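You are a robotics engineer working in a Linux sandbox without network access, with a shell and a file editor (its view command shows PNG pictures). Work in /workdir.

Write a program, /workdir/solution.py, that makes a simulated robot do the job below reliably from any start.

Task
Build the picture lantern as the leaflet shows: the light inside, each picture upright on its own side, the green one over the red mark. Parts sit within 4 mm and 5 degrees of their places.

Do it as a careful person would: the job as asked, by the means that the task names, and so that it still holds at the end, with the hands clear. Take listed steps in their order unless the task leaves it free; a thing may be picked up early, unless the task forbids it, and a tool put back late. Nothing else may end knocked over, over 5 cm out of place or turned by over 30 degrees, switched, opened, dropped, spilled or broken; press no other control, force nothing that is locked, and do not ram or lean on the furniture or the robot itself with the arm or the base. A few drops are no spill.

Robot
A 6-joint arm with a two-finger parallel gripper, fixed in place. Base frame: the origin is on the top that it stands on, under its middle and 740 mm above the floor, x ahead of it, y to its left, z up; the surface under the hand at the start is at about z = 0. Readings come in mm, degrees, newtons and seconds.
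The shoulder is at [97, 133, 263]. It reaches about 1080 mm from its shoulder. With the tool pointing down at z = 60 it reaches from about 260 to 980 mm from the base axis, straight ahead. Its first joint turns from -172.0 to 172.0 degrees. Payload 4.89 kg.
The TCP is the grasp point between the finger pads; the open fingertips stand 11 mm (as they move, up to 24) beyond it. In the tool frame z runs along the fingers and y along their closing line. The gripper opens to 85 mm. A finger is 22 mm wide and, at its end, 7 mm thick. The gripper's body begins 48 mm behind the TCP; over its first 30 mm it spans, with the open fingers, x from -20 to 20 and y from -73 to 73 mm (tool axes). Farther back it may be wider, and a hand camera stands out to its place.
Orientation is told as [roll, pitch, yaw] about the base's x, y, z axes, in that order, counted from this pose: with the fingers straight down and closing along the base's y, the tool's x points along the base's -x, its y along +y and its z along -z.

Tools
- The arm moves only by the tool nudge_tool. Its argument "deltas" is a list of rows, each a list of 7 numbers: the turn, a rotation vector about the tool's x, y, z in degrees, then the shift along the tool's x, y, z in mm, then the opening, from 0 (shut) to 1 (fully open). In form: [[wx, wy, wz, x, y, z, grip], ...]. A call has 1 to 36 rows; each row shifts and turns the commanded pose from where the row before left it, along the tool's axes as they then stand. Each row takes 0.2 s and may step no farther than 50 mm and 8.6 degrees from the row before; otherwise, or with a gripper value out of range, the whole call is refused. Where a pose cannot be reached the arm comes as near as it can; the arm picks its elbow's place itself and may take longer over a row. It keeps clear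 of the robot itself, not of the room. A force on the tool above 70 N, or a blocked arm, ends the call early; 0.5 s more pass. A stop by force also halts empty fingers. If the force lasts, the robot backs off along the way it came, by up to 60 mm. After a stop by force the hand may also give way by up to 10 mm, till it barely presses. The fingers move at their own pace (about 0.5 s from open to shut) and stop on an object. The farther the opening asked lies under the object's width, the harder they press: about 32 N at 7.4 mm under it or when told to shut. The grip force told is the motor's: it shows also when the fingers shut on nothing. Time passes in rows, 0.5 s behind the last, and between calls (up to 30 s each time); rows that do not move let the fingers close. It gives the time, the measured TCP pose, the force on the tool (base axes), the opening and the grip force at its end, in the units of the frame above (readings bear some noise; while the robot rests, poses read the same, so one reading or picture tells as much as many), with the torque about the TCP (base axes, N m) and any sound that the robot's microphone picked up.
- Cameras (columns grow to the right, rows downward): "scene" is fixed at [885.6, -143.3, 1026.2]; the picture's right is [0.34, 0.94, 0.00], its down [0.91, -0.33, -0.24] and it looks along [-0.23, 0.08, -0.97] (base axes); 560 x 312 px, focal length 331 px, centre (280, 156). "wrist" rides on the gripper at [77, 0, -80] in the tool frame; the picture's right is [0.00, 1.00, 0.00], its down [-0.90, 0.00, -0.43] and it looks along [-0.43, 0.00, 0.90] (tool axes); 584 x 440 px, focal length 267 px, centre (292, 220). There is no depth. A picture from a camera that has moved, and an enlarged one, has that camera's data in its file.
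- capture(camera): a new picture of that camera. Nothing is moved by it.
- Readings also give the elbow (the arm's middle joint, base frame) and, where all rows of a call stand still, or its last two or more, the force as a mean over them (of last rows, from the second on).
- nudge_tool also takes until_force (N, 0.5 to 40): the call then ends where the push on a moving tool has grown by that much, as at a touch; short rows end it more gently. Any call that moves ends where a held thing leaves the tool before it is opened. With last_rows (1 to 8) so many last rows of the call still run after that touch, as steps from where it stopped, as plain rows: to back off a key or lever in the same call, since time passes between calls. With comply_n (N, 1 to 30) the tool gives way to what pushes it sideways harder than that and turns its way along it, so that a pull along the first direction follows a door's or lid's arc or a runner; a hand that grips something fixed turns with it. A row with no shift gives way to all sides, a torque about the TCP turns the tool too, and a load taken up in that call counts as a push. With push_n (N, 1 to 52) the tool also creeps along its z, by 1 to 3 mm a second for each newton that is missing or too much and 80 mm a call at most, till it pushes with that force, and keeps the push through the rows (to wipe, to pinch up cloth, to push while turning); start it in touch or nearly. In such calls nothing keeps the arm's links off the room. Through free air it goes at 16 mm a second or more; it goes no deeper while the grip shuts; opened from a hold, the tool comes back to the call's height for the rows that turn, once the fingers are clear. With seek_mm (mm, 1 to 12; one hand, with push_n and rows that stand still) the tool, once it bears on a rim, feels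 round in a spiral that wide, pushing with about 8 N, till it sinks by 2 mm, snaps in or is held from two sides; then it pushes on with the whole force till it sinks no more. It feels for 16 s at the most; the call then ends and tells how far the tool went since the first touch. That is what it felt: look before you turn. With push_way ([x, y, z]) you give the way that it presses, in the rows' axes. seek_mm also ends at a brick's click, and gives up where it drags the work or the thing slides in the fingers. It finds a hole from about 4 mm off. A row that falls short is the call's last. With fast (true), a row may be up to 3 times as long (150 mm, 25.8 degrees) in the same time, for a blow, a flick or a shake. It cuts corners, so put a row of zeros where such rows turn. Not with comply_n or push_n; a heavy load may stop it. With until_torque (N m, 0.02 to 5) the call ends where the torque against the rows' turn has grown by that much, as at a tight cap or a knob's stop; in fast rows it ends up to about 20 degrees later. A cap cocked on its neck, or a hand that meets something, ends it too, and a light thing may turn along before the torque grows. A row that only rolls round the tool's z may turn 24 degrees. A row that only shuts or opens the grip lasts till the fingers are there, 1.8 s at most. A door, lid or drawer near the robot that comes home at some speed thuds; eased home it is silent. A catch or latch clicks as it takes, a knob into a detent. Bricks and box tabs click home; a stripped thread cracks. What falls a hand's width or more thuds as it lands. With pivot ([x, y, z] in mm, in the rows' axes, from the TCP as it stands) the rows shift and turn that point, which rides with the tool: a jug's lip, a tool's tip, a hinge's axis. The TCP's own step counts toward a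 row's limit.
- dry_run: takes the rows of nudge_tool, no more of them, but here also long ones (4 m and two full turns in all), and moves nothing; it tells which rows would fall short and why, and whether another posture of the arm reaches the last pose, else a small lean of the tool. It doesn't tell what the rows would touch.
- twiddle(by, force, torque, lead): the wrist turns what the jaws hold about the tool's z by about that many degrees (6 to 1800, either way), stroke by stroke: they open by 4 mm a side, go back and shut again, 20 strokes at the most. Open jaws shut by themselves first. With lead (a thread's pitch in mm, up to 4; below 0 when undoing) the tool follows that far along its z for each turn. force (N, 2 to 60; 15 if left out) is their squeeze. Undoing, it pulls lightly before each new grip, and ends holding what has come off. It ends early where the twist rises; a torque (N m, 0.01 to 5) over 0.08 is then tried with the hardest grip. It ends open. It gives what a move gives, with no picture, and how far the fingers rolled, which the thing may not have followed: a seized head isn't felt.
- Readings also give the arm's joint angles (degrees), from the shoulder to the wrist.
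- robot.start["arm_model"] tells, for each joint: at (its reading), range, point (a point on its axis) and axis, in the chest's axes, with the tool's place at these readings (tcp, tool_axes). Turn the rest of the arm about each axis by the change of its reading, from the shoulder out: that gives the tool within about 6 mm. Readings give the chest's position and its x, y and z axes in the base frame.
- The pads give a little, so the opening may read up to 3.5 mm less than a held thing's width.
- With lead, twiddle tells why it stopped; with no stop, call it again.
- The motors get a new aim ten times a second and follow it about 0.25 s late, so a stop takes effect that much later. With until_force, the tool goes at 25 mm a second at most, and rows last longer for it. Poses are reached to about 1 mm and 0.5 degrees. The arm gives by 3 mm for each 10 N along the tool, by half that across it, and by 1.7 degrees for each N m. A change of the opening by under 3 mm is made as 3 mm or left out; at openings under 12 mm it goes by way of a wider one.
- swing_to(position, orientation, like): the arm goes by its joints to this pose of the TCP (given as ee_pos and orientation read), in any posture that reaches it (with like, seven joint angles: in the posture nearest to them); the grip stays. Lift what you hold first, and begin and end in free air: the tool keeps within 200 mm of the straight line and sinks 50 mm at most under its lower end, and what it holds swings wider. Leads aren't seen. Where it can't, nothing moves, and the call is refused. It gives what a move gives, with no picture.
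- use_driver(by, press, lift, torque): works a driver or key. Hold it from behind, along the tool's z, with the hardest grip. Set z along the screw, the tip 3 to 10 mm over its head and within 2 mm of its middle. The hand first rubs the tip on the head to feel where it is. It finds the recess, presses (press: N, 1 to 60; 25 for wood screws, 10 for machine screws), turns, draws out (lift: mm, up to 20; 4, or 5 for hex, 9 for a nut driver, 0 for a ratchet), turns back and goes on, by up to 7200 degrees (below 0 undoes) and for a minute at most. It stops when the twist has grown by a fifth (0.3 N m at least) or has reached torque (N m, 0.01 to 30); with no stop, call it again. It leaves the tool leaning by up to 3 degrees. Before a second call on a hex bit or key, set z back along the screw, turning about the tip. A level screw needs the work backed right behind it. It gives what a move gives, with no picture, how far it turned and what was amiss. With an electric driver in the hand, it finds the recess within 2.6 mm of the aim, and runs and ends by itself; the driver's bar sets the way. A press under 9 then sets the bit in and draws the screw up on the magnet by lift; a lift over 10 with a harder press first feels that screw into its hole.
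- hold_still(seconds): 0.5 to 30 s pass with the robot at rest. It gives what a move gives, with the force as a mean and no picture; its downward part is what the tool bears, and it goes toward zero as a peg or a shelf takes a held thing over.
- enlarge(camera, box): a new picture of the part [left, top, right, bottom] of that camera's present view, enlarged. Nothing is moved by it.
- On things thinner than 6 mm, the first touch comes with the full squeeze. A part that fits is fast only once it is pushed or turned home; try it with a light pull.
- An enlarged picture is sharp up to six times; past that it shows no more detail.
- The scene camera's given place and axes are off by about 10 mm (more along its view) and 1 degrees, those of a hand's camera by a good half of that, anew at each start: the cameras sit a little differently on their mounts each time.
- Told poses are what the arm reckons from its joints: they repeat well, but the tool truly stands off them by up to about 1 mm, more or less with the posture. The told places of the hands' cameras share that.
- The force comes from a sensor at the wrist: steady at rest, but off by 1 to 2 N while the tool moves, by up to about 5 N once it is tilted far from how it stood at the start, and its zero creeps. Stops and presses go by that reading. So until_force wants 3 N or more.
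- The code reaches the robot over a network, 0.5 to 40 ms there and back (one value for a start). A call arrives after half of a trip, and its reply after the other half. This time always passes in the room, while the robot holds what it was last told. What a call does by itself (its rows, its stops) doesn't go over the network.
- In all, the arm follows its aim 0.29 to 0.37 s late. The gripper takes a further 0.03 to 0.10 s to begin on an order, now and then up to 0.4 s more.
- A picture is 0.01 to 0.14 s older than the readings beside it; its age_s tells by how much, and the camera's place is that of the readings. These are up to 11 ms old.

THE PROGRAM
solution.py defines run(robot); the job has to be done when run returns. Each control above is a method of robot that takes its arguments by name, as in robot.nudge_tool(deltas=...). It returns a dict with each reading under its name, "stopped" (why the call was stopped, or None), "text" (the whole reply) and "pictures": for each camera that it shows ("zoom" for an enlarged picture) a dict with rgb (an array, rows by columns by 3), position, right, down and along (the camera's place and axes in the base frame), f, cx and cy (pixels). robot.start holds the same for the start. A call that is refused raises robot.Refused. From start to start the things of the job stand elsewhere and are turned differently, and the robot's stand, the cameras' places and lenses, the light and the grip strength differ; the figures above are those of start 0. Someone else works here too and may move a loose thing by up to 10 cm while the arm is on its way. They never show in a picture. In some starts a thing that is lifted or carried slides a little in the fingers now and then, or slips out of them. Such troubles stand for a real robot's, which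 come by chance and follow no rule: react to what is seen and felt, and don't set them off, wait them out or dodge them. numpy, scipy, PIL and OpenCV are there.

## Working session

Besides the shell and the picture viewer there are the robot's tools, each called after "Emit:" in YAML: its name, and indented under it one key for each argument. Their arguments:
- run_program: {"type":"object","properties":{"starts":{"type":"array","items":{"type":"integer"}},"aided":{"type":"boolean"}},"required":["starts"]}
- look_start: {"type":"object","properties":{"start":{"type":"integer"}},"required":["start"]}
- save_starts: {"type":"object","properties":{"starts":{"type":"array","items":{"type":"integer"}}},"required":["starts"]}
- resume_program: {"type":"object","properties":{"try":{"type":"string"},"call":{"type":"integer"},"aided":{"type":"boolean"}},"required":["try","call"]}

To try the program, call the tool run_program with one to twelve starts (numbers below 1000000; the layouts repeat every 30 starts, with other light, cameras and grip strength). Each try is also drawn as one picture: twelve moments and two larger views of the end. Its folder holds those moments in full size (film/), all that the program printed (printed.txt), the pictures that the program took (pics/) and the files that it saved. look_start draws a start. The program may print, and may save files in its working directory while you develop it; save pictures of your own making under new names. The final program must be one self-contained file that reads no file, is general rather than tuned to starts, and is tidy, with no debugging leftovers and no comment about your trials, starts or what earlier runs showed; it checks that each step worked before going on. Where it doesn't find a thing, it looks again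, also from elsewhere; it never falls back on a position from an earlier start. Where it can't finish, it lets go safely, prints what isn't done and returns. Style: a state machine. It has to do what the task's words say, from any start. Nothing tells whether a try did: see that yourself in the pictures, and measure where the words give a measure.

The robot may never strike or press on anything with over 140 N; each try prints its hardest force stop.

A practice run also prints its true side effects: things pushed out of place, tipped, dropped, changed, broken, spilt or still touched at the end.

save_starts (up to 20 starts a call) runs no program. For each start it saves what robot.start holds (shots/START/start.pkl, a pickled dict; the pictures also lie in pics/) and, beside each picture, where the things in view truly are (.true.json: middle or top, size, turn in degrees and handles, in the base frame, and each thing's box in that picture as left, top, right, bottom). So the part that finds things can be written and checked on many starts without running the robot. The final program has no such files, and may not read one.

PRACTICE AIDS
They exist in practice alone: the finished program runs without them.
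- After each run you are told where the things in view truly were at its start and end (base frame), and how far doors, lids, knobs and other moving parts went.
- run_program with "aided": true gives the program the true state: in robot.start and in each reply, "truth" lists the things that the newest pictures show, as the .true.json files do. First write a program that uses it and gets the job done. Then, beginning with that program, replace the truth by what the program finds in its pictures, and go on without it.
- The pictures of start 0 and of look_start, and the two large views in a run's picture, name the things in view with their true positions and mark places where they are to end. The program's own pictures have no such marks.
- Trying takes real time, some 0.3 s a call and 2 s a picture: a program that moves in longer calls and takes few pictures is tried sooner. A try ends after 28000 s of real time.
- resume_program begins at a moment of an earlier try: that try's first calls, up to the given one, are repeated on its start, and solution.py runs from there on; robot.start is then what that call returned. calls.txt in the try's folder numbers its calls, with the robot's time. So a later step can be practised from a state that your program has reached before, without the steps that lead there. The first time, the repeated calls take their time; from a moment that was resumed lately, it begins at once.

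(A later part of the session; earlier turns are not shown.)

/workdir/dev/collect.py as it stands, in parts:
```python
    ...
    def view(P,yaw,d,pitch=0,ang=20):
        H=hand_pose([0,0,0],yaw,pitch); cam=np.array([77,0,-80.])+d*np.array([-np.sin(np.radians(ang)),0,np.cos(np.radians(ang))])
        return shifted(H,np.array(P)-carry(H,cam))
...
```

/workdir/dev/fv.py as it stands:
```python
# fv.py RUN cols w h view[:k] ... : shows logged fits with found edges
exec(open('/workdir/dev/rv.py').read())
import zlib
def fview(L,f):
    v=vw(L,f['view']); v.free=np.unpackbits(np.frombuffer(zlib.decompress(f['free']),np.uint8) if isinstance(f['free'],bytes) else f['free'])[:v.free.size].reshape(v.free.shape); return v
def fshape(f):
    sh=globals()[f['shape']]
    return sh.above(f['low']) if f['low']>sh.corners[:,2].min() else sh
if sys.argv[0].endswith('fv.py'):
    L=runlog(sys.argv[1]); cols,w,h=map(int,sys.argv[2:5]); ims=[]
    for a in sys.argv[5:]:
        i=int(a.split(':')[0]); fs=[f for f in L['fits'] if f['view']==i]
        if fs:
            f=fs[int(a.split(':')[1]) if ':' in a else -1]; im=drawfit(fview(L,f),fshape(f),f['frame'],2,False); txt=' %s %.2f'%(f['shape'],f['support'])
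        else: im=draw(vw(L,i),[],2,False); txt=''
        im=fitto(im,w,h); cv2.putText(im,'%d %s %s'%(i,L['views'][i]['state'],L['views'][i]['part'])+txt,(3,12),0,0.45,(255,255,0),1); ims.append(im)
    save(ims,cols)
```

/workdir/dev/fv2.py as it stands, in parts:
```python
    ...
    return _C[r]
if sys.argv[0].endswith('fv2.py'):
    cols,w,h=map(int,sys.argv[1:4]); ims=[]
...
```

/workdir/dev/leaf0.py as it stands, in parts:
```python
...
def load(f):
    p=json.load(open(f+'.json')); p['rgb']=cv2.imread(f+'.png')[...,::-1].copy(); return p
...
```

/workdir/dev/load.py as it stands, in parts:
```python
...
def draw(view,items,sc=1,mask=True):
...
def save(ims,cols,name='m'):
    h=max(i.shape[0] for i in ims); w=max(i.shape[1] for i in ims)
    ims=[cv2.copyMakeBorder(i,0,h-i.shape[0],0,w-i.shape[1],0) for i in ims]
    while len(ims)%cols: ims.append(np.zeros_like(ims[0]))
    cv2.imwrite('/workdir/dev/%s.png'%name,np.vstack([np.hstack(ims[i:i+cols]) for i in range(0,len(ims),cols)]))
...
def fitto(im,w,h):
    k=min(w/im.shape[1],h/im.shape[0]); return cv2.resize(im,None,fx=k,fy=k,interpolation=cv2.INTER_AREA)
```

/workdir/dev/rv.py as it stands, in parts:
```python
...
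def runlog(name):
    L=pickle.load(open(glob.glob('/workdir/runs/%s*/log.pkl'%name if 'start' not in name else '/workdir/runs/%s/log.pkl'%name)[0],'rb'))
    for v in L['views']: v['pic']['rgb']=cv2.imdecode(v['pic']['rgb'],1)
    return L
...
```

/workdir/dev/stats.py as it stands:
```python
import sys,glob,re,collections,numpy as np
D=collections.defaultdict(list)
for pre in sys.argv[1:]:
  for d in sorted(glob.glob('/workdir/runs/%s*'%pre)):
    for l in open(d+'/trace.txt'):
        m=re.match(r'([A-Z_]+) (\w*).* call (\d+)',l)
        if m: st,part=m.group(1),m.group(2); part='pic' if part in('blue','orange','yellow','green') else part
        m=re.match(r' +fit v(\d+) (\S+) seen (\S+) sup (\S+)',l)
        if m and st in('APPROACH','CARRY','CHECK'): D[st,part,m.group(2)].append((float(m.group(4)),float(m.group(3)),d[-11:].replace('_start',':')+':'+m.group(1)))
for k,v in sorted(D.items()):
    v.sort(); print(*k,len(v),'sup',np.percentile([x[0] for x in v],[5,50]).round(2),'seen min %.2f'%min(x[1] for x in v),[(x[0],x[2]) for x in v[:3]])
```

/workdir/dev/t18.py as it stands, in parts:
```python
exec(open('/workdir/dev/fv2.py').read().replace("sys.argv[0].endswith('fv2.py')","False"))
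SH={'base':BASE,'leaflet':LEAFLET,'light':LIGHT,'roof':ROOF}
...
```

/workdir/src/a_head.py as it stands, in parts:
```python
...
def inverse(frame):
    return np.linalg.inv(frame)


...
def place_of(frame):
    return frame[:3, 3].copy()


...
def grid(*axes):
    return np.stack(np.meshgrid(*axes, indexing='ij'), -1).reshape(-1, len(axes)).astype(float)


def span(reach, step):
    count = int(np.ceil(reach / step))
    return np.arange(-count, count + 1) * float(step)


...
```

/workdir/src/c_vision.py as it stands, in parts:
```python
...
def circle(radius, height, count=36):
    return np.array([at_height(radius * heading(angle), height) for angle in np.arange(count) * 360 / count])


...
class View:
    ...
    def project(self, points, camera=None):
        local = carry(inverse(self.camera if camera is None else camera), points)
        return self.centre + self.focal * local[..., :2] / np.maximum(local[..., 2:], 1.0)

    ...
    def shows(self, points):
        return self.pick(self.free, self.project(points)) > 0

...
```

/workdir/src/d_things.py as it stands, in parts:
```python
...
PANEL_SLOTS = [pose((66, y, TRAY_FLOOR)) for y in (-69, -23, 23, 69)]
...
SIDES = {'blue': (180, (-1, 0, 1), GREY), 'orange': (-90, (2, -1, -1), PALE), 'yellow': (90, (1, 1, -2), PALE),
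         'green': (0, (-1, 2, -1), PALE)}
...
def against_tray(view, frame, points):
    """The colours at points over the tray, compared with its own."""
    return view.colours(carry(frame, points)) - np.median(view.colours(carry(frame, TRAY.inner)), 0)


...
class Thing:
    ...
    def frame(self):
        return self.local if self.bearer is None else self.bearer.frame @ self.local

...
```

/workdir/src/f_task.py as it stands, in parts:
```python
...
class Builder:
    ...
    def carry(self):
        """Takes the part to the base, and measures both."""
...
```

View /workdir/dev/m.png

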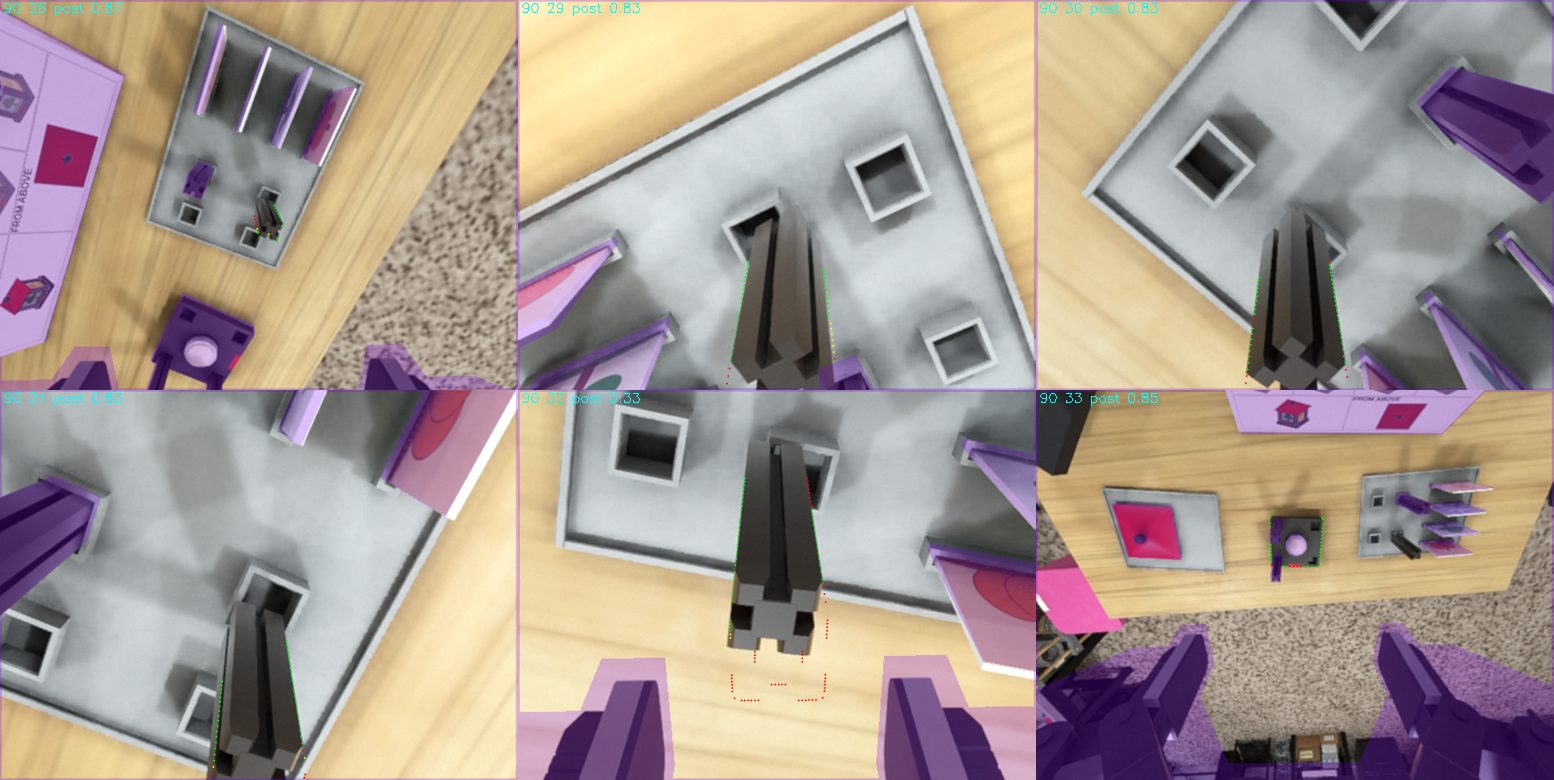

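```bash
cd /workdir && grep -v "merits" runs/020_start82/trace.txt | sed -n '/^SEARCH blue picture call 191/,/^SEARCH roof/p' | grep -v "^  #" | cut -c1-170 | awk '!(/fit/ && $0==p){print} {p=$0}' | head -150
```

```text
SEARCH blue picture call 191
    fit v46 BASE seen 0.57 sup 0.85 mer 0.79 d [-0.4  0.   0.   0.   0.   0.1] at [515.1 -70.7   0. ] yaw 38.0 tilt 0.0
    fit v46 TRAY seen 0.74 sup 1.00 mer 0.93 d [-1.1 -2.2  0.   0.   0.   0.1] at [751. 164.   0.] yaw 43.2 tilt 0.0
    fit v47 PANEL seen 0.81 sup 0.65 mer 0.98 d [ 1.7 -3.4  4.8 -1.8  0.1 -3.3] at [743.7 304.6   7.5] yaw 43.2 tilt 89.1
    fit v47 PANEL seen 0.81 sup 0.67 mer 1.00 d [-3.  -1.3  1.5  0.3  1.3 -1.9] at [743.9 304.9   6.5] yaw 42.9 tilt 86.4
    fit v47 PANEL seen 0.81 sup 0.68 mer 1.01 d [-0.6  0.1  4.6  1.5  2.  -1.7] at [743.8 304.7   6.7] yaw 43.1 tilt 87.6
    fit v50 PANEL seen 0.79 sup 0.31 mer 0.90 d [-1.8 -2.3 -0.2  4.4 -0.3  0.8] at [810.8 305.2  10.4] yaw -47.0 tilt 90.1
    fit v50 PANEL seen 0.79 sup 0.32 mer 0.91 d [ 2.5  0.5 -0.5 -1.4 -0.4 -1. ] at [811.4 305.8  10.3] yaw -46.9 tilt 90.0
    fit v50 PANEL seen 0.79 sup 0.33 mer 0.92 d [ 3.5 -0.4  0.4  2.5  2.4 -0.3] at [812.  306.3  10.6] yaw -46.9 tilt 90.0
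  !! Trouble('it was not found')
RECOVER blue picture call 212
CHOOSE blue picture call 212
SEARCH blue picture call 212
    fit v53 BASE seen 0.56 sup 0.87 mer 0.81 d [-0.4 -0.2  0.   0.   0.  -0.1] at [515.2 -70.9   0. ] yaw 37.9 tilt 0.0
    fit v53 TRAY seen 0.74 sup 0.97 mer 0.91 d [-1.  -2.5  0.   0.   0.   0.1] at [751.3 163.8   0. ] yaw 43.2 tilt 0.0
    fit v54 PANEL seen 1.00 sup 0.43 mer 0.39 d [-0.1 -0.8 -0.3  0.2 -0.   0.7] at [487.4 -34.3  25.7] yaw -141.4 tilt 0.2
    fit v55 PANEL seen 1.00 sup 0.43 mer 0.38 d [-0.5  0.8  0.   0.  -0.   1.1] at [488.6 -35.4  26. ] yaw -141.0 tilt 0.0
    fit v56 PANEL seen 0.63 sup 0.29 mer 0.82 d [-2.   4.6 -0.  -2.3 -0.1  2.1] at [ 434.4 -103.    27.2] yaw 127.1 tilt 90.4
    fit v56 PANEL seen 0.63 sup 0.29 mer 0.83 d [-1.5  0.  -3.2 -1.2 -2.   1.1] at [ 434.6 -102.8   25.9] yaw 127.1 tilt 90.9
    fit v59 PANEL seen 0.69 sup 0.28 mer 0.68 d [-2.5  1.5  0.3 -0.4 -0.1  1.4] at [ 436.3 -102.    20.1] yaw 128.0 tilt 88.7
    fit v59 PANEL seen 0.70 sup 0.27 mer 0.76 d [ 5.6  2.1  1.   0.3  1.5 -1.4] at [ 434.8 -103.3   20.5] yaw 128.1 tilt 87.3
  !! Trouble('it was not found')
RECOVER blue picture call 237
CHOOSE blue picture call 237
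SEARCH blue picture call 237
    fit v62 BASE seen 0.56 sup 0.87 mer 0.82 d [-0.3 -0.2  0.   0.   0.  -0.1] at [515.4 -70.8   0. ] yaw 37.9 tilt 0.0
    fit v62 TRAY seen 0.74 sup 1.00 mer 0.93 d [-1.  -2.5  0.   0.   0.   0.1] at [751.3 163.8   0. ] yaw 43.2 tilt 0.0
    fit v63 PANEL seen 0.79 sup 0.41 mer 1.01 d [-0.6 -2.5  0.5 -2.8 -3.  -0.1] at [811.2 305.8  14.5] yaw -47.1 tilt 92.2
    fit v63 PANEL seen 0.79 sup 0.41 mer 1.02 d [-0.4  0.1 -1.3 -1.   1.3 -0.9] at [811.1 305.7  13.7] yaw -47.0 tilt 91.4
    fit v66 PANEL seen 0.79 sup 0.32 mer 0.89 d [-0.   0.5 -0.2 -0.9 -0.   3.2] at [811.3 305.8  13.6] yaw -47.1 tilt 90.5
  !! Trouble('it was not found')
RECOVER blue picture call 258
CHOOSE blue picture call 258
SEARCH blue picture call 258
    fit v69 BASE seen 0.57 sup 0.87 mer 0.82 d [-0.5 -0.1  0.   0.   0.  -0. ] at [515.1 -70.8   0. ] yaw 37.9 tilt 0.0
    fit v69 TRAY seen 0.74 sup 1.00 mer 0.92 d [-1.5 -2.4  0.   0.   0.   0. ] at [750.9 163.6   0. ] yaw 43.2 tilt 0.0
    fit v70 PANEL seen 0.64 sup 0.45 mer 0.77 d [-1.5  2.5  2.  -0.4  0.7  2.6] at [ 539.4 -141.    32.1] yaw -141.7 tilt 95.4
    fit v70 PANEL seen 0.66 sup 0.64 mer 1.00 d [-4.4 -0.9  3.4  0.  -0.2 -1.5] at [ 536.7 -137.7   31.7] yaw -142.0 tilt 92.6
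    fit v70 PANEL seen 0.68 sup 0.69 mer 1.01 d [ 0.5  0.7  1.7  0.2  1.9 -0.3] at [ 534.7 -134.6   27.6] yaw -141.9 tilt 89.7
    fit v70 PANEL seen 0.65 sup 0.63 mer 1.02 d [-0.7  1.5  1.2  1.9  1.7 -2.2] at [ 536.6 -137.4   29.4] yaw -142.1 tilt 91.3
    fit v73 PANEL seen 0.72 sup 0.63 mer 0.88 d [-0.4 -3.1  3.  -1.5  0.1  2.2] at [ 535.4 -134.7   25. ] yaw -142.0 tilt 89.8
    fit v73 PANEL seen 0.72 sup 0.64 mer 0.89 d [-0.3  0.2 -1.5 -0.2  1.3 -0.6] at [ 535.4 -134.7   25. ] yaw -142.0 tilt 89.9
    fit v73 PANEL seen 0.73 sup 0.64 mer 0.89 d [ 0.4  2.3 -2.   3.3  1.7 -0.8] at [ 535.4 -134.8   24.8] yaw -142.0 tilt 90.1
    fit v73 PANEL seen 0.73 sup 0.64 mer 0.89 d [ 0.5  2.4 -1.5  0.6  1.1 -1. ] at [ 535.5 -134.8   24.8] yaw -142.0 tilt 90.3
  found [507.8 -99.3  24.6] axis [-0.62, 0.79, -0.0] spots 41 truth []
APPROACH blue picture call 279
  !! Trouble('there is no way to take it')
RECOVER blue picture call 279
CHOOSE blue picture call 279
APPROACH orange picture call 279
    fit v76 TRAY seen 0.55 sup 0.93 mer 0.87 d [ 0.  -1.2  0.   0.   0.   0.1] at [751.1 165.5   0. ] yaw 43.2 tilt 0.0
    fit v76 PANEL seen 1.00 sup 0.96 mer 0.87 d [ 0.   0.5  0.  -0.2 -0.  -0.1] at [846.1 160.8   4. ] yaw 43.1 tilt 3.2
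GRASP orange picture call 282
CARRY orange picture call 287
    fit v77 BASE seen 0.28 sup 0.90 mer 0.79 d [-0.1 -0.1  0.   0.   0.   0. ] at [515.4 -70.6   0. ] yaw 38.0 tilt 0.0
    fit v78 PANEL seen 0.56 sup 0.88 mer 0.81 d [-0.1 -0.1 -0.5 -0.  -0.   0.1] at [ 498.  -123.2  151.4] yaw -52.2 tilt 0.3
  in hand [ 0.5 -0.  80.3] tilt 0.2
SEAT orange picture call 291
CHECK orange picture call 299
    fit v79 PANEL seen 1.00 sup 0.88 mer 0.82 d [ 0.9 -0.7  0.2 -0.3  0.2  0.1] at [479.9 -99.4  26.2] yaw -51.9 tilt 0.4
CHOOSE orange picture call 301
APPROACH yellow picture call 301
    fit v80 TRAY seen 0.60 sup 0.98 mer 0.92 d [-0.1  0.   0.   0.   0.  -0.1] at [751.  165.4   0. ] yaw 43.1 tilt 0.0
    fit v80 PANEL seen 1.00 sup 0.98 mer 0.87 d [ 0.3  0.3  0.  -0.5  0.  -0. ] at [783.5 227.8   4. ] yaw 43.1 tilt 2.9
GRASP yellow picture call 304
CARRY yellow picture call 309
  !! Trouble('a move ended early (forced drop)')
RECOVER yellow picture call 311
CHOOSE yellow picture call 311
SEARCH yellow picture call 311
    fit v81 BASE seen 0.47 sup 0.80 mer 0.70 d [-0.6 -0.2  0.   0.   0.  -0.1] at [515.  -71.2   0. ] yaw 37.9 tilt 0.0
    fit v81 TRAY seen 0.94 sup 1.00 mer 0.96 d [-1.3 -1.8  0.   0.   0.   0. ] at [751.3 163.2   0. ] yaw 43.2 tilt 0.0
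    fit v82 PANEL seen 0.92 sup 0.94 mer 1.77 d [-1.4 -0.2  1.3  1.   0.2 -0.6] at [710.5 207.4  33.7] yaw 19.5 tilt 103.5
    fit v85 PANEL seen 1.00 sup 0.96 mer 1.85 d [ 1.  -1.8 -0.2 -0.  -0.   0.8] at [711.1 208.3  31.9] yaw 19.3 tilt 103.5
  found [724.3 166.6  21.4] axis [0.29, -0.93, -0.23] spots 45 truth [[726.0, 166.0, 20.0]]
APPROACH yellow picture call 332
    fit v88 PANEL seen 1.00 sup 0.82 mer 0.77 d [ 0.2 -1.6 -0.5  0.   0.   0. ] at [711.3 206.6  31.4] yaw 19.4 tilt 103.5
    fit v89 PANEL seen 1.00 sup 0.81 mer 0.78 d [ 0.3  0.5 -0.4 -0.1 -0.  -0. ] at [711.6 207.2  30.9] yaw 19.3 tilt 103.4
  grip [ 0.  17.  84.7] slant in part 45 slant 59 twist 42
GRASP yellow picture call 337
CARRY yellow picture call 343
    fit v90 BASE seen 0.29 sup 0.68 mer 0.57 d [-0.   0.6  0.   0.   0.  -0. ] at [515.  -70.2   0. ] yaw 37.9 tilt 0.0
    fit v91 PANEL seen 0.96 sup 0.73 mer 0.68 d [ 0.4  0.1  1.6  0.9 -0.3 -1.3] at [554.4 -44.7 163.7] yaw 129.3 tilt 44.9
  in hand [51.1 -2.2 75. ] tilt 44.9
SEAT yellow picture call 347
CHECK yellow picture call 354
    fit v92 PANEL seen 1.00 sup 0.60 mer 0.50 d [ 1.6 -1.   1.4 -1.1  0.2 -0.1] at [550.3 -40.6  27.4] yaw 127.8 tilt 1.2
CHOOSE yellow picture call 356
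APPROACH green picture call 356
    fit v93 TRAY seen 0.62 sup 0.99 mer 0.90 d [-0.7  3.6  0.   0.   0.  -0.8] at [748.  167.5   0. ] yaw 42.3 tilt 0.0
    fit v93 PANEL seen 1.00 sup 1.00 mer 0.96 d [-0.  -0.3  0.   0.3 -0.  -0.1] at [812.4 194.8   4. ] yaw 42.3 tilt 3.1
GRASP green picture call 359
CARRY green picture call 364
    fit v94 BASE seen 0.21 sup 0.83 mer 0.79 d [ 0.2 -0.4  0.   0.   0.  -0. ] at [515.4 -70.4   0. ] yaw 37.9 tilt 0.0
    fit v95 PANEL seen 0.56 sup 0.97 mer 0.85 d [-0.1  0.  -0.5 -0.2 -0.   0. ] at [568.1 -85.8 150.8] yaw 38.3 tilt 0.3
  in hand [-0.3  0.3 80. ] tilt 0.2
SEAT green picture call 368
CHECK green picture call 376
    fit v96 PANEL seen 1.00 sup 0.90 mer 0.87 d [ 0.3 -0.9 -0.4 -0.2  0.  -0. ] at [ 543.8 -106.4   25.6] yaw 37.9 tilt 0.2
CHOOSE green picture call 378
SEARCH blue picture call 378
    fit v97 BASE seen 0.44 sup 0.85 mer 0.80 d [-0.3 -0.3  0.   0.   0.  -0.1] at [515.3 -70.8   0. ] yaw 37.9 tilt 0.0
    fit v97 TRAY seen 1.00 sup 1.00 mer 0.96 d [-1.4 -2.   0.   0.   0.  -0. ] at [748.3 165.2   0. ] yaw 42.3 tilt 0.0
    fit v98 PANEL seen 0.74 sup 0.84 mer 1.27 d [ 1.1 -6.2  0.8 -6.4 -0.3  5.7] at [588.9  30.1  13.8] yaw -8.6 tilt 76.8
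    fit v98 PANEL seen 0.72 sup 0.89 mer 1.46 d [ 1.5 -2.7 -2.1 -3.1  3.1  0.8] at [588.4  29.9  11.4] yaw -7.6 tilt 77.2
    fit v98 PANEL seen 0.72 sup 0.88 mer 1.47 d [-1.8 -2.1 -0.4  3.2  0.3  1.8] at [588.3  29.9  11.1] yaw -7.6 tilt 77.0
    fit v98 PANEL seen 0.71 sup 0.89 mer 1.48 d [ 0.5  2.3 -1.5  0.7  1.1 -1. ] at [588.3  29.9  11.1] yaw -7.5 tilt 77.1
    fit v101 PANEL seen 0.86 sup 0.98 mer 1.84 d [ 0.7 -1.2 -0.7  0.6  0.1 -0.4] at [588.8  30.4  10.1] yaw -7.5 tilt 77.8
  found [585.2 -13.5  19.7] axis [-0.08, -0.97, 0.21] spots 51 truth [[587.0, -14.0, 19.0]]
APPROACH blue picture call 399
    fit v104 PANEL seen 0.84 sup 1.00 mer 0.97 d [ 0.5  0.7 -0.2 -0.1 -0.1  0.1] at [589.2  31.    9.9] yaw -7.4 tilt 77.7
    fit v105 PANEL seen 0.84 sup 1.00 mer 0.98 d [-0.1 -0.2  0.1  0.1 -0.1 -0. ] at [589.2  30.9  10.1] yaw -7.4 tilt 77.8
  grip [ 0.  15.6 23.5] slant in part 105 slant 30 twist 84
GRASP blue picture call 404
CARRY blue picture call 410
  in hand [-25.4  -0.    7.6] tilt 104.8
LAY_DOWN blue picture call 410
APPROACH blue picture call 417
    fit v106 PANEL seen 1.00 sup 1.00 mer 0.88 d [ 0.3  0.2  0.1  0.9 -0.2 -0.6] at [ 691.1 -115.1    0.9] yaw 173.7 tilt 89.1
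    fit v107 PANEL seen 1.00 sup 0.97 mer 0.85 d [-0.3 -0.6 -0.   0.1  0.   0. ] at [ 690.9 -115.7    0.8] yaw 173.7 tilt 89.0
  grip [ 0.  16.9 81.9] slant in part 60 slant 30 twist 92
GRASP blue picture call 422
CARRY blue picture call 428
    fit v108 BASE seen 0.28 sup 0.77 mer 0.60 d [-0.2  0.1  0.   0.   0.   0.1] at [515.2 -70.4   0. ] yaw 38.0 tilt 0.0
    fit v109 PANEL seen 0.85 sup 0.99 mer 0.93 d [ 0.9  0.1 -0.2  0.  -0.9 -0. ] at [ 614.4 -197.3  180.2] yaw -142.1 tilt 61.0
  in hand [-63.8   0.1  53.8] tilt 60.9
SEAT blue picture call 432
CHECK blue picture call 439
    fit v110 PANEL seen 1.00 sup 0.61 mer 0.44 d [ 0.2 -1.1  1.  -0.1 -0.1 -0.3] at [486.7 -34.3  27. ] yaw -142.2 tilt 0.2
CHOOSE blue picture call 441
APPROACH roof call 441
    fit v111 ROOF seen 1.00 sup 1.00 mer 0.98 d [1.3 2.3 2.3 0.  0.  0. ] at [ 294.7 -317.5    4.2] yaw 57.4 tilt 0.0
    fit v112 ROOF seen 0.90 sup 1.00 mer 0.99 d [ 0.1 -0.2 -0.2  0.   0.  -0. ] at [ 294.8 -317.7    4.1] yaw 57.4 tilt 0.0
GRASP roof call 446
CARRY roof call 451
  !! Trouble('a move ended early (forced drop)')
RECOVER roof call 453
CHOOSE roof call 453
SEARCH roof call 453
```

View /workdir/runs/020_start82/film.png

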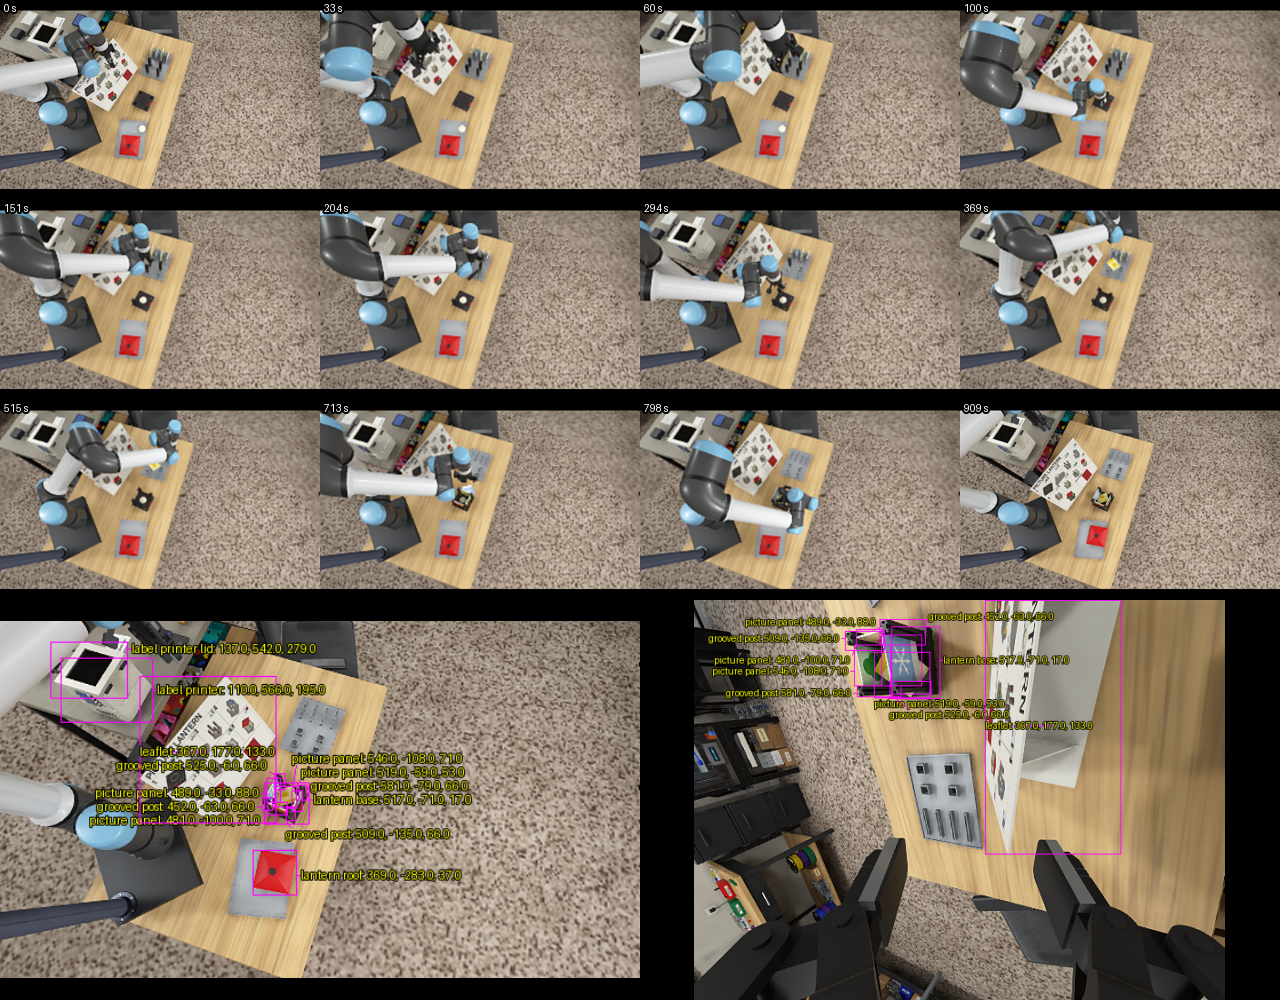

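```bash
cd /workdir && python3 dev/fv2.py 4 420 315 020_start82:46:n 020_start82:47 020_start82:50 020_start82:76:n 020_start82:80:1 020_start82:82 020_start82:91 020_start82:92 020_start82:96 020_start82:104 020_start82:109 020_start82:110; grep -v merits runs/020_start82/trace.txt | sed -n '/^CARRY yellow picture call 343/,/^CHOOSE/p;/^CARRY blue picture call 428/,/^CHOOSE/p' | cut -c1-200
```

```text
CARRY yellow picture call 343
  #345 28 rows  [594.7 -11.8 238.7] [ 0.  0. 38.] F [ 0.3  1.3 -0.5] op 78.0 t 625  
    fit v90 BASE seen 0.29 sup 0.68 mer 0.57 d [-0.   0.6  0.   0.   0.  -0. ] at [515.  -70.2   0. ] yaw 37.9 tilt 0.0
    fit v91 PANEL seen 0.96 sup 0.73 mer 0.68 d [ 0.4  0.1  1.6  0.9 -0.3 -1.3] at [554.4 -44.7 163.7] yaw 129.3 tilt 44.9
  in hand [51.1 -2.2 75. ] tilt 44.9
SEAT yellow picture call 347
  #348 8 rows  [539.6 -53.8 239.3] [  2.1 -44.9  36.2] F [-2.  -1.1 -1.3] op 78.0 t 628  
  #349 1 rows 6 [539.1 -53.5 231.7] [  2.2 -44.9  36.3] F [-3.  -1.3 -1.7] op 78.0 t 629  
  #350 3 rows 6 [538.9 -53.2 220.1] [  2.2 -44.9  36.2] F [-3.2 -1.4 -0.5] op 78.0 t 630  
  #351 5 rows 6 [538.4 -53.1 211.7] [  2.1 -44.9  36.3] F [-2.7 -2.2 -0.6] op 78.0 t 632  
  #352 23 rows 9 [538.6 -53.4 143.4] [  2.2 -44.9  36.2] F [-2.6 -1.3 -1. ] op 78.0 t 637  
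  #353 1 rows  [538.6 -53.4 143.4] [  2.2 -44.9  36.2] F [-2.6 -0.8 -0.7] op 85.2 t 638  
  #354 5 rows  [539.1 -54.2 178.3] [  2.2 -44.9  36.2] F [-2.5 -1.5 -1.9] op 85.2 t 639  
CHECK yellow picture call 354
  #355 16 rows  [552.5 -43.7 179.1] [  0.   -0.1 128. ] F [ 0.  -0.5 -0.3] op 85.2 t 643  
    fit v92 PANEL seen 1.00 sup 0.60 mer 0.50 d [ 1.6 -1.   1.4 -1.1  0.2 -0.1] at [550.3 -40.6  27.4] yaw 127.8 tilt 1.2
CHOOSE yellow picture call 356
CARRY blue picture call 428
  #430 18 rows  [ 576.6 -147.1  233.9] [ -0.2  -0.1 -52.1] F [-0.4  0.8 -0.6] op 78.0 t 786  
    fit v108 BASE seen 0.28 sup 0.77 mer 0.60 d [-0.2  0.1  0.   0.   0.   0.1] at [515.2 -70.4   0. ] yaw 38.0 tilt 0.0
    fit v109 PANEL seen 0.85 sup 0.99 mer 0.93 d [ 0.9  0.1 -0.2  0.  -0.9 -0. ] at [ 614.4 -197.3  180.2] yaw -142.1 tilt 61.0
  in hand [-63.8   0.1  53.8] tilt 60.9
SEAT blue picture call 432
  #433 11 rows  [499.7 -48.2 234.9] [ -0.2  60.7 -52.1] F [-3.4  0.8 -4.8] op 78.0 t 790  
  #434 2 rows 6 [497.2 -47.1 223.7] [ -0.2  60.7 -52.1] F [-3.1  1.3 -4.1] op 78.0 t 791  
  #435 3 rows 6 [499.2 -48.  214.1] [ -0.2  60.7 -52.1] F [-3.6  1.2 -3.9] op 78.0 t 792  
  #436 6 rows 6 [498.6 -47.6 204.4] [ -0.2  60.7 -52.1] F [-3.2  1.5 -4.1] op 78.0 t 794  
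  #437 20 rows 9 [498.7 -47.7 147.1] [ -0.2  60.7 -52.1] F [-4.1  1.9 -3.5] op 78.0 t 798  
  #438 1 rows  [498.7 -47.7 147.1] [ -0.3  60.7 -52.1] F [-4.1  1.4 -3.2] op 85.2 t 800  
  #439 5 rows  [498.4 -47.5 181.8] [ -0.2  60.7 -52.1] F [-3.6  1.9 -4.2] op 85.2 t 801  
CHECK blue picture call 439
  #440 17 rows  [489.4 -34.9 175.9] [   0.4    0.  -141.8] F [-0.4 -0.2  0.1] op 85.2 t 805  
    fit v110 PANEL seen 1.00 sup 0.61 mer 0.44 d [ 0.2 -1.1  1.  -0.1 -0.1 -0.3] at [486.7 -34.3  27. ] yaw -142.2 tilt 0.2
CHOOSE blue picture call 441
```

View /workdir/dev/m.png

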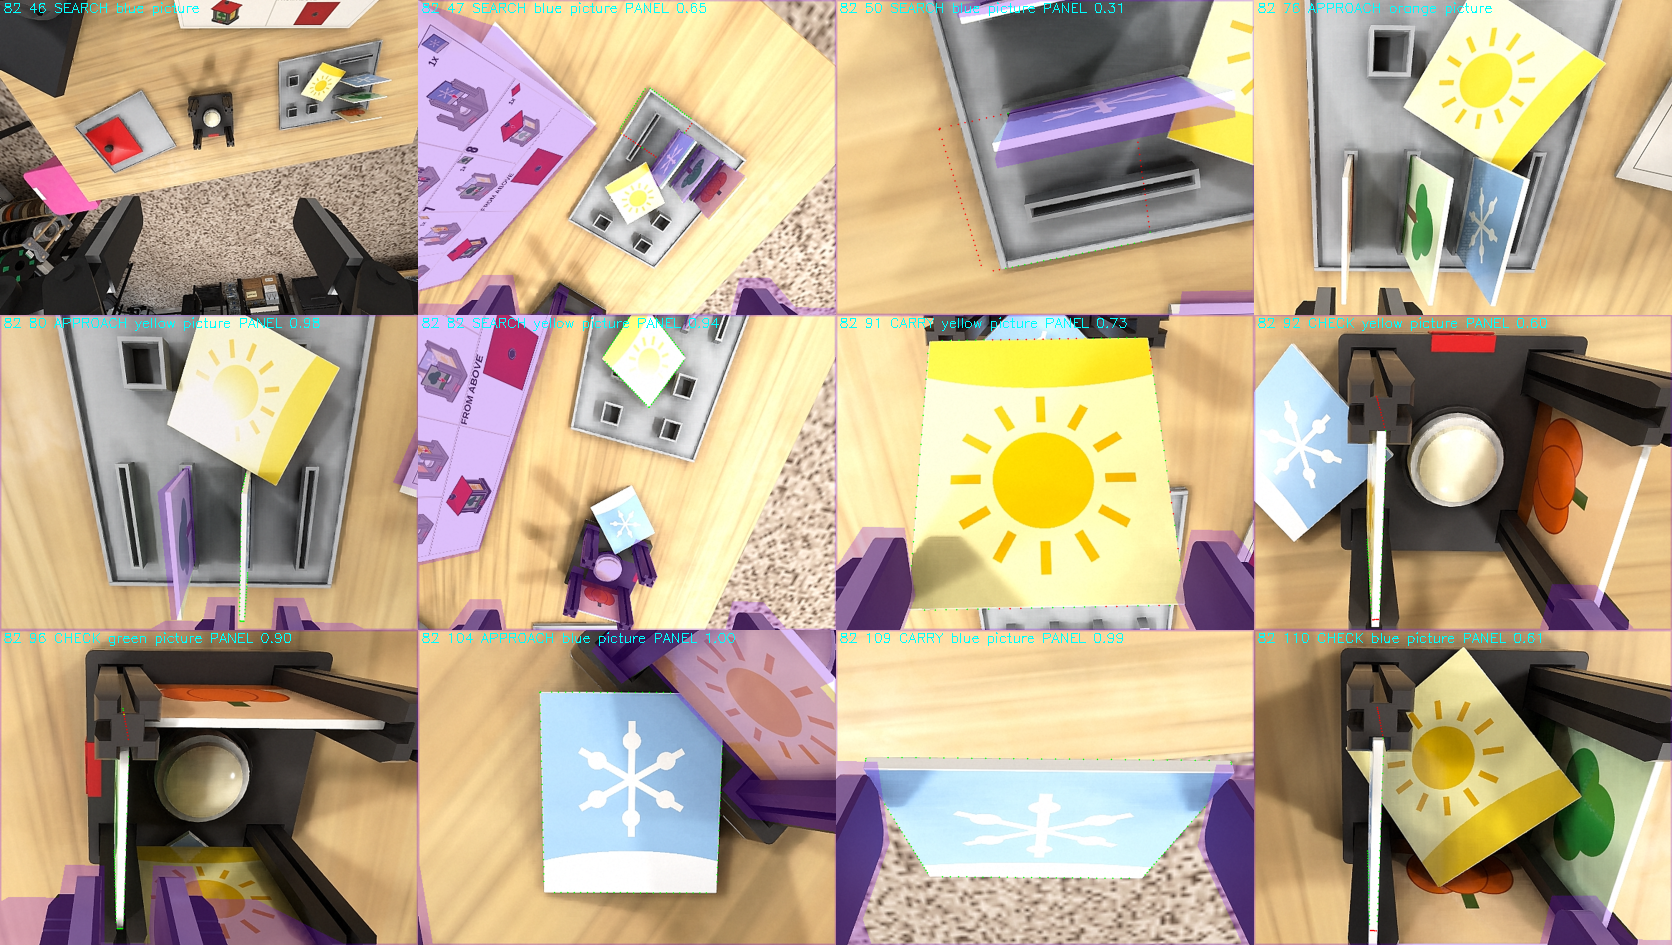

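```bash
cd /workdir && cat > dev/t32.py <<'EOF'
exec(open('/workdir/dev/fv2.py').read().replace("sys.argv[0].endswith('fv2.py')","False"))
import glob
ims=[]
for d in sorted(glob.glob('/workdir/runs/0[12]*_start*')):
    r=d.split('/')[-1]
    try: L=runlog(r)
    except Exception as e: continue
    fs=[f for f in L['fits'] if f['shape']=='TRAY' and L['views'][f['view']]['state']=='SURVEY' and f['error']==5]
    if not fs: continue
    f=fs[-1]; view=vw(L,f['view']); frame=f['frame']
    face = grid(span(24, 6), (0,), np.arange(40, 80, 5))
    tints = np.array([against_tray(view, frame, carry(slot, face)).mean(0) for slot in PANEL_SLOTS])
    tints -= tints.mean(1, keepdims=True)
    hues = np.array([hue for _, hue, _ in SIDES.values()], float)
    likeness = hues @ tints.T / np.outer(np.linalg.norm(hues, axis=1), np.linalg.norm(tints, axis=1) + 0.05)
    pictures, slots = linear_sum_assignment(likeness, maximize=True)
    cam=carry(inverse(frame),place_of(view.camera))
    print(r,slots,likeness[pictures,slots].round(2).tolist(),'cam',cam.round())
    if r in sys.argv:
        im=draw(view,[],2,False)
        for slot in PANEL_SLOTS:
            for p in view.project(carry(frame@slot,face)): cv2.circle(im,tuple(int(x) for x in (p+.5)*2),1,(0,0,255),-1)
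        ims.append(fitto(im,800,600))
if ims: save(ims,2)
EOF
python3 dev/t32.py 020_start82 020_start84
```

```text
012_start12 [2 0 3 1] [0.56, 0.77, 0.87, 0.84] cam [-320.  166.  593.]
013_start30 [2 0 3 1] [0.46, 0.77, 0.87, 0.83] cam [-290.  145.  594.]
013_start37 [2 0 3 1] [0.57, 0.76, 0.88, 0.85] cam [-281.  157.  580.]
013_start49 [2 0 3 1] [0.52, 0.76, 0.86, 0.84] cam [-310.  157.  579.]
013_start55 [2 0 3 1] [0.51, 0.75, 0.91, 0.88] cam [  3. 216. 599.]
014_start31 [2 0 3 1] [0.5, 0.76, 0.88, 0.81] cam [-333.  186.  591.]
014_start32 [2 0 3 1] [0.67, 0.64, 0.88, 0.82] cam [-159.  -68.  614.]
014_start33 [2 0 3 1] [0.56, 0.75, 0.87, 0.82] cam [-337.  166.  582.]
014_start34 [2 0 3 1] [0.54, 0.77, 0.88, 0.84] cam [-344.  157.  594.]
014_start35 [2 0 3 1] [0.6, 0.75, 0.88, 0.85] cam [-293.  172.  577.]
014_start36 [2 0 3 1] [0.52, 0.75, 0.9, 0.87] cam [-10. 197. 591.]
014_start38 [2 0 3 1] [0.69, 0.73, 0.86, 0.78] cam [-176.  -56.  618.]
014_start39 [2 0 3 1] [0.57, 0.75, 0.86, 0.82] cam [-294.  151.  589.]
014_start40 [2 0 3 1] [0.57, 0.77, 0.88, 0.85] cam [-322.  177.  590.]
014_start41 [2 0 3 1] [0.48, 0.76, 0.88, 0.83] cam [-304.  152.  593.]
015_start42 [2 0 3 1] [0.7, 0.78, 0.9, 0.86] cam [-86. 227. 588.]
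015_start43 [2 0 3 1] [0.47, 0.75, 0.89, 0.86] cam [-282.  193.  584.]
015_start44 [2 0 3 1] [0.79, 0.47, 0.88, 0.82] cam [-209. -103.  615.]
015_start45 [2 0 3 1] [0.54, 0.75, 0.89, 0.86] cam [-246.  181.  590.]
015_start46 [2 0 3 1] [0.54, 0.75, 0.86, 0.82] cam [-287.  154.  579.]
015_start47 [2 0 3 1] [0.56, 0.76, 0.88, 0.87] cam [-298.  184.  589.]
015_start48 [2 0 3 1] [0.47, 0.76, 0.88, 0.84] cam [-287.  165.  589.]
015_start50 [2 0 3 1] [0.69, 0.64, 0.68, 0.51] cam [-491.  154.  582.]
015_start51 [2 0 3 1] [0.45, 0.75, 0.88, 0.85] cam [-105.  148.  578.]
015_start52 [2 0 3 1] [0.79, 0.45, 0.88, 0.83] cam [-287. -108.  627.]
015_start53 [2 0 3 1] [0.45, 0.77, 0.86, 0.85] cam [-354.  161.  597.]
015_start54 [2 0 3 1] [0.51, 0.74, 0.9, 0.87] cam [-20. 185. 585.]
018_start60 [2 0 3 1] [0.47, 0.75, 0.9, 0.87] cam [-28. 190. 599.]
018_start61 [2 0 3 1] [0.52, 0.76, 0.87, 0.83] cam [-313.  171.  583.]
018_start62 [2 0 3 1] [0.54, 0.76, 0.9, 0.86] cam [-236.  199.  594.]
018_start63 [2 0 3 1] [0.54, 0.75, 0.89, 0.86] cam [-72. 176. 591.]
018_start64 [2 0 3 1] [0.47, 0.75, 0.87, 0.84] cam [-311.  152.  583.]
018_start65 [2 0 3 1] [0.42, 0.76, 0.88, 0.84] cam [-314.  163.  583.]
018_start66 [2 0 3 1] [0.49, 0.76, 0.9, 0.88] cam [-19. 188. 584.]
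018_start67 [2 0 3 1] [0.47, 0.76, 0.86, 0.82] cam [-288.  144.  594.]
018_start68 [2 0 3 1] [0.73, 0.67, 0.88, 0.8] cam [-175.  -65.  621.]
018_start69 [2 0 3 1] [0.8, 0.41, 0.89, 0.85] cam [-212. -117.  631.]
018_start70 [2 0 3 1] [0.42, 0.73, 0.86, 0.74] cam [-514.  148.  584.]
018_start71 [2 0 3 1] [0.47, 0.76, 0.87, 0.81] cam [-291.  143.  594.]
019_start72 [2 0 3 1] [0.44, 0.76, 0.87, 0.85] cam [-337.  151.  589.]
019_start73 [2 0 3 1] [0.53, 0.75, 0.88, 0.83] cam [-280.  181.  590.]
019_start74 [2 0 3 1] [0.46, 0.75, 0.89, 0.87] cam [  1. 182. 580.]
019_start75 [2 0 3 1] [0.54, 0.76, 0.92, 0.88] cam [-20. 257. 595.]
019_start76 [2 0 3 1] [0.62, 0.75, 0.87, 0.83] cam [-281.  160.  593.]
019_start77 [2 0 3 1] [0.52, 0.76, 0.88, 0.86] cam [-34. 155. 577.]
019_start79 [2 0 3 1] [0.61, 0.76, 0.86, 0.84] cam [-307.  164.  583.]
019_start80 [2 0 3 1] [0.57, 0.76, 0.9, 0.88] cam [-42. 190. 594.]
019_start81 [2 0 3 1] [0.78, 0.42, 0.88, 0.84] cam [-319. -126.  627.]
020_start82 [3 0 2 1] [0.4, 0.55, 0.55, 0.61] cam [-509.  171.  579.]
020_start83 [2 0 3 1] [0.52, 0.76, 0.87, 0.85] cam [-356.  168.  578.]
020_start84 [2 0 3 1] [0.53, 0.75, 0.9, 0.88] cam [-14. 193. 579.]
020_start85 [2 0 3 1] [0.78, 0.42, 0.89, 0.85] cam [-194. -112.  613.]
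020_start86 [2 0 3 1] [0.5, 0.75, 0.87, 0.86] cam [-330.  166.  584.]
020_start87 [2 0 3 1] [0.53, 0.76, 0.86, 0.81] cam [-305.  162.  586.]
020_start88 [2 0 3 1] [0.46, 0.77, 0.86, 0.8] cam [-326.  152.  599.]
020_start90 [2 0 3 1] [0.51, 0.76, 0.87, 0.82] cam [-285.  162.  589.]
020_start91 [2 0 3 1] [0.47, 0.76, 0.86, 0.82] cam [-321.  173.  589.]
```

View /workdir/dev/m.png

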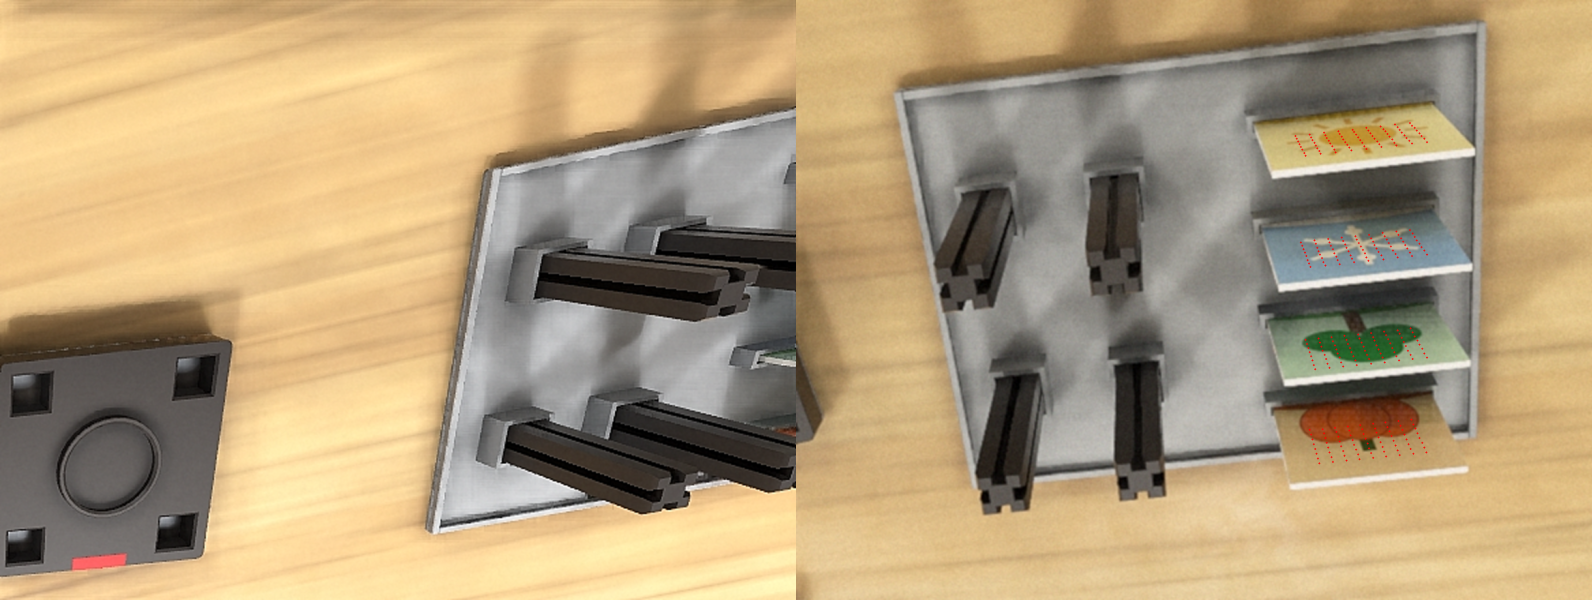

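```bash
cd /workdir && python3 dev/stats.py 018 019 020; cat > dev/t33.py <<'EOF'
exec(open('/workdir/dev/fv2.py').read().replace("sys.argv[0].endswith('fv2.py')","False"))
import glob
T=[]
for d in sorted(glob.glob('/workdir/runs/0[12]*_start*')):
    r=d.split('/')[-1]
    try: L=runlog(r)
    except Exception as e: continue
    fs=[f for f in L['fits'] if f['shape']=='TRAY' and L['views'][f['view']]['state']=='SURVEY' and f['error']==5]
    if not fs: continue
    f=fs[-1]; view=vw(L,f['view']); frame=f['frame']
    face = grid(span(24, 6), (0,), np.arange(40, 80, 5))
    vis=np.mean([view.shows(carry(frame@s,face)).mean() for s in PANEL_SLOTS])
    tints = np.array([against_tray(view, frame, carry(slot, face)).mean(0) for slot in PANEL_SLOTS])
    T.append((r,vis,carry(inverse(frame),place_of(view.camera))[1],tints))
pickle.dump(T,open('dev/tints.pkl','wb'))
EOF
python3 dev/t33.py; python3 - <<'EOF'
import pickle,numpy as np
np.set_printoptions(precision=2,suppress=True,linewidth=200)
T=pickle.load(open('/workdir/dev/tints.pkl','rb'))
print([(r,round(v,2)) for r,v,y,t in T if v<1])
G=np.array([t[[2,0,3,1]] for r,v,y,t in T if v==1 and y>100]); G-=G.mean(2,keepdims=True)
print(G.mean(0),G.std(0)); H=G-G.mean(1,keepdims=True); print(H.mean(0),H.std(0))
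EOF
```

```text
APPROACH light LIGHT 76 sup [0.8  0.96] seen min 1.00 [(0.03, '019:72:12'), (0.08, '019:73:12'), (0.69, '019:72:11')]
APPROACH pic PANEL 189 sup [0.82 1.  ] seen min 0.63 [(0.36, '018:60:98'), (0.54, '018:64:47'), (0.75, '020:84:81')]
APPROACH pic TRAY 57 sup [0.96 1.  ] seen min 0.42 [(0.93, '020:82:76'), (0.96, '020:82:45'), (0.96, '019:72:50')]
APPROACH post POST 214 sup [0.33 0.8 ] seen min 0.61 [(0.28, '020:90:168'), (0.29, '020:90:160'), (0.29, '020:90:185')]
APPROACH post TRAY 110 sup [0.85 1.  ] seen min 0.39 [(0.82, '018:61:16'), (0.83, '018:65:20'), (0.85, '019:80:21')]
APPROACH roof ROOF 26 sup [1. 1.] seen min 0.85 [(1.0, '020:88:100'), (1.0, '020:88:94'), (1.0, '019:81:75')]
CARRY light BASE 37 sup [0.91 0.92] seen min 0.92 [(0.91, '020:82:17'), (0.91, '018:65:13'), (0.91, '018:60:18')]
CARRY light LIGHT 37 sup [0.8  0.88] seen min 0.73 [(0.16, '020:87:20'), (0.78, '020:85:21'), (0.81, '019:77:30')]
CARRY pic BASE 234 sup [0.12 0.54] seen min 0.08 [(0.0, '018:64:101'), (0.04, '018:64:87'), (0.04, '018:64:99')]
CARRY pic PANEL 55 sup [0.64 0.91] seen min 0.49 [(0.61, '019:75:60'), (0.62, '020:84:83'), (0.64, '019:75:54')]
CARRY post BASE 106 sup [0.88 0.92] seen min 0.54 [(0.5, '019:79:116'), (0.82, '019:76:50'), (0.85, '020:84:30')]
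CARRY post POST 105 sup [0.83 0.9 ] seen min 0.40 [(0.76, '019:73:63'), (0.81, '019:74:35'), (0.81, '020:86:45')]
CARRY roof BASE 45 sup [0.09 0.34] seen min 0.10 [(0.09, '020:82:122'), (0.09, '020:82:124'), (0.09, '020:82:130')]
CARRY roof ROOF 13 sup [0.16 0.3 ] seen min 0.66 [(0.15, '019:81:93'), (0.16, '019:81:95'), (0.16, '019:81:99')]
CHECK light LIGHT 30 sup [0.5  0.94] seen min 1.00 [(0.18, '020:87:21'), (0.23, '020:87:22'), (0.83, '018:62:15')]
CHECK pic PANEL 45 sup [0.63 0.87] seen min 1.00 [(0.6, '020:82:92'), (0.61, '020:82:110'), (0.62, '018:60:73')]
CHECK post POST 102 sup [0.67 0.8 ] seen min 1.00 [(0.38, '019:77:43'), (0.52, '019:73:64'), (0.52, '019:79:119')]
CHECK roof ROOF 5 sup [1. 1.] seen min 0.84 [(1.0, '020:88:103'), (1.0, '020:85:89'), (1.0, '020:84:99')]
[('015_start50', np.float64(0.72)), ('015_start52', np.float64(0.76)), ('018_start70', np.float64(0.68)), ('020_start82', np.float64(0.0))]
[[-0.06  0.02  0.03]
 [ 0.37  0.03 -0.41]
 [ 0.24  0.12 -0.35]
 [-0.14  0.24 -0.1 ]] [[0.01 0.01 0.01]
 [0.04 0.01 0.05]
 [0.04 0.02 0.06]
 [0.03 0.04 0.01]]
[[-0.16 -0.08  0.24]
 [ 0.27 -0.07 -0.2 ]
 [ 0.13  0.02 -0.15]
 [-0.24  0.13  0.11]] [[0.01 0.02 0.03]
 [0.03 0.01 0.02]
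 [0.03 0.01 0.03]
 [0.04 0.03 0.02]]
```

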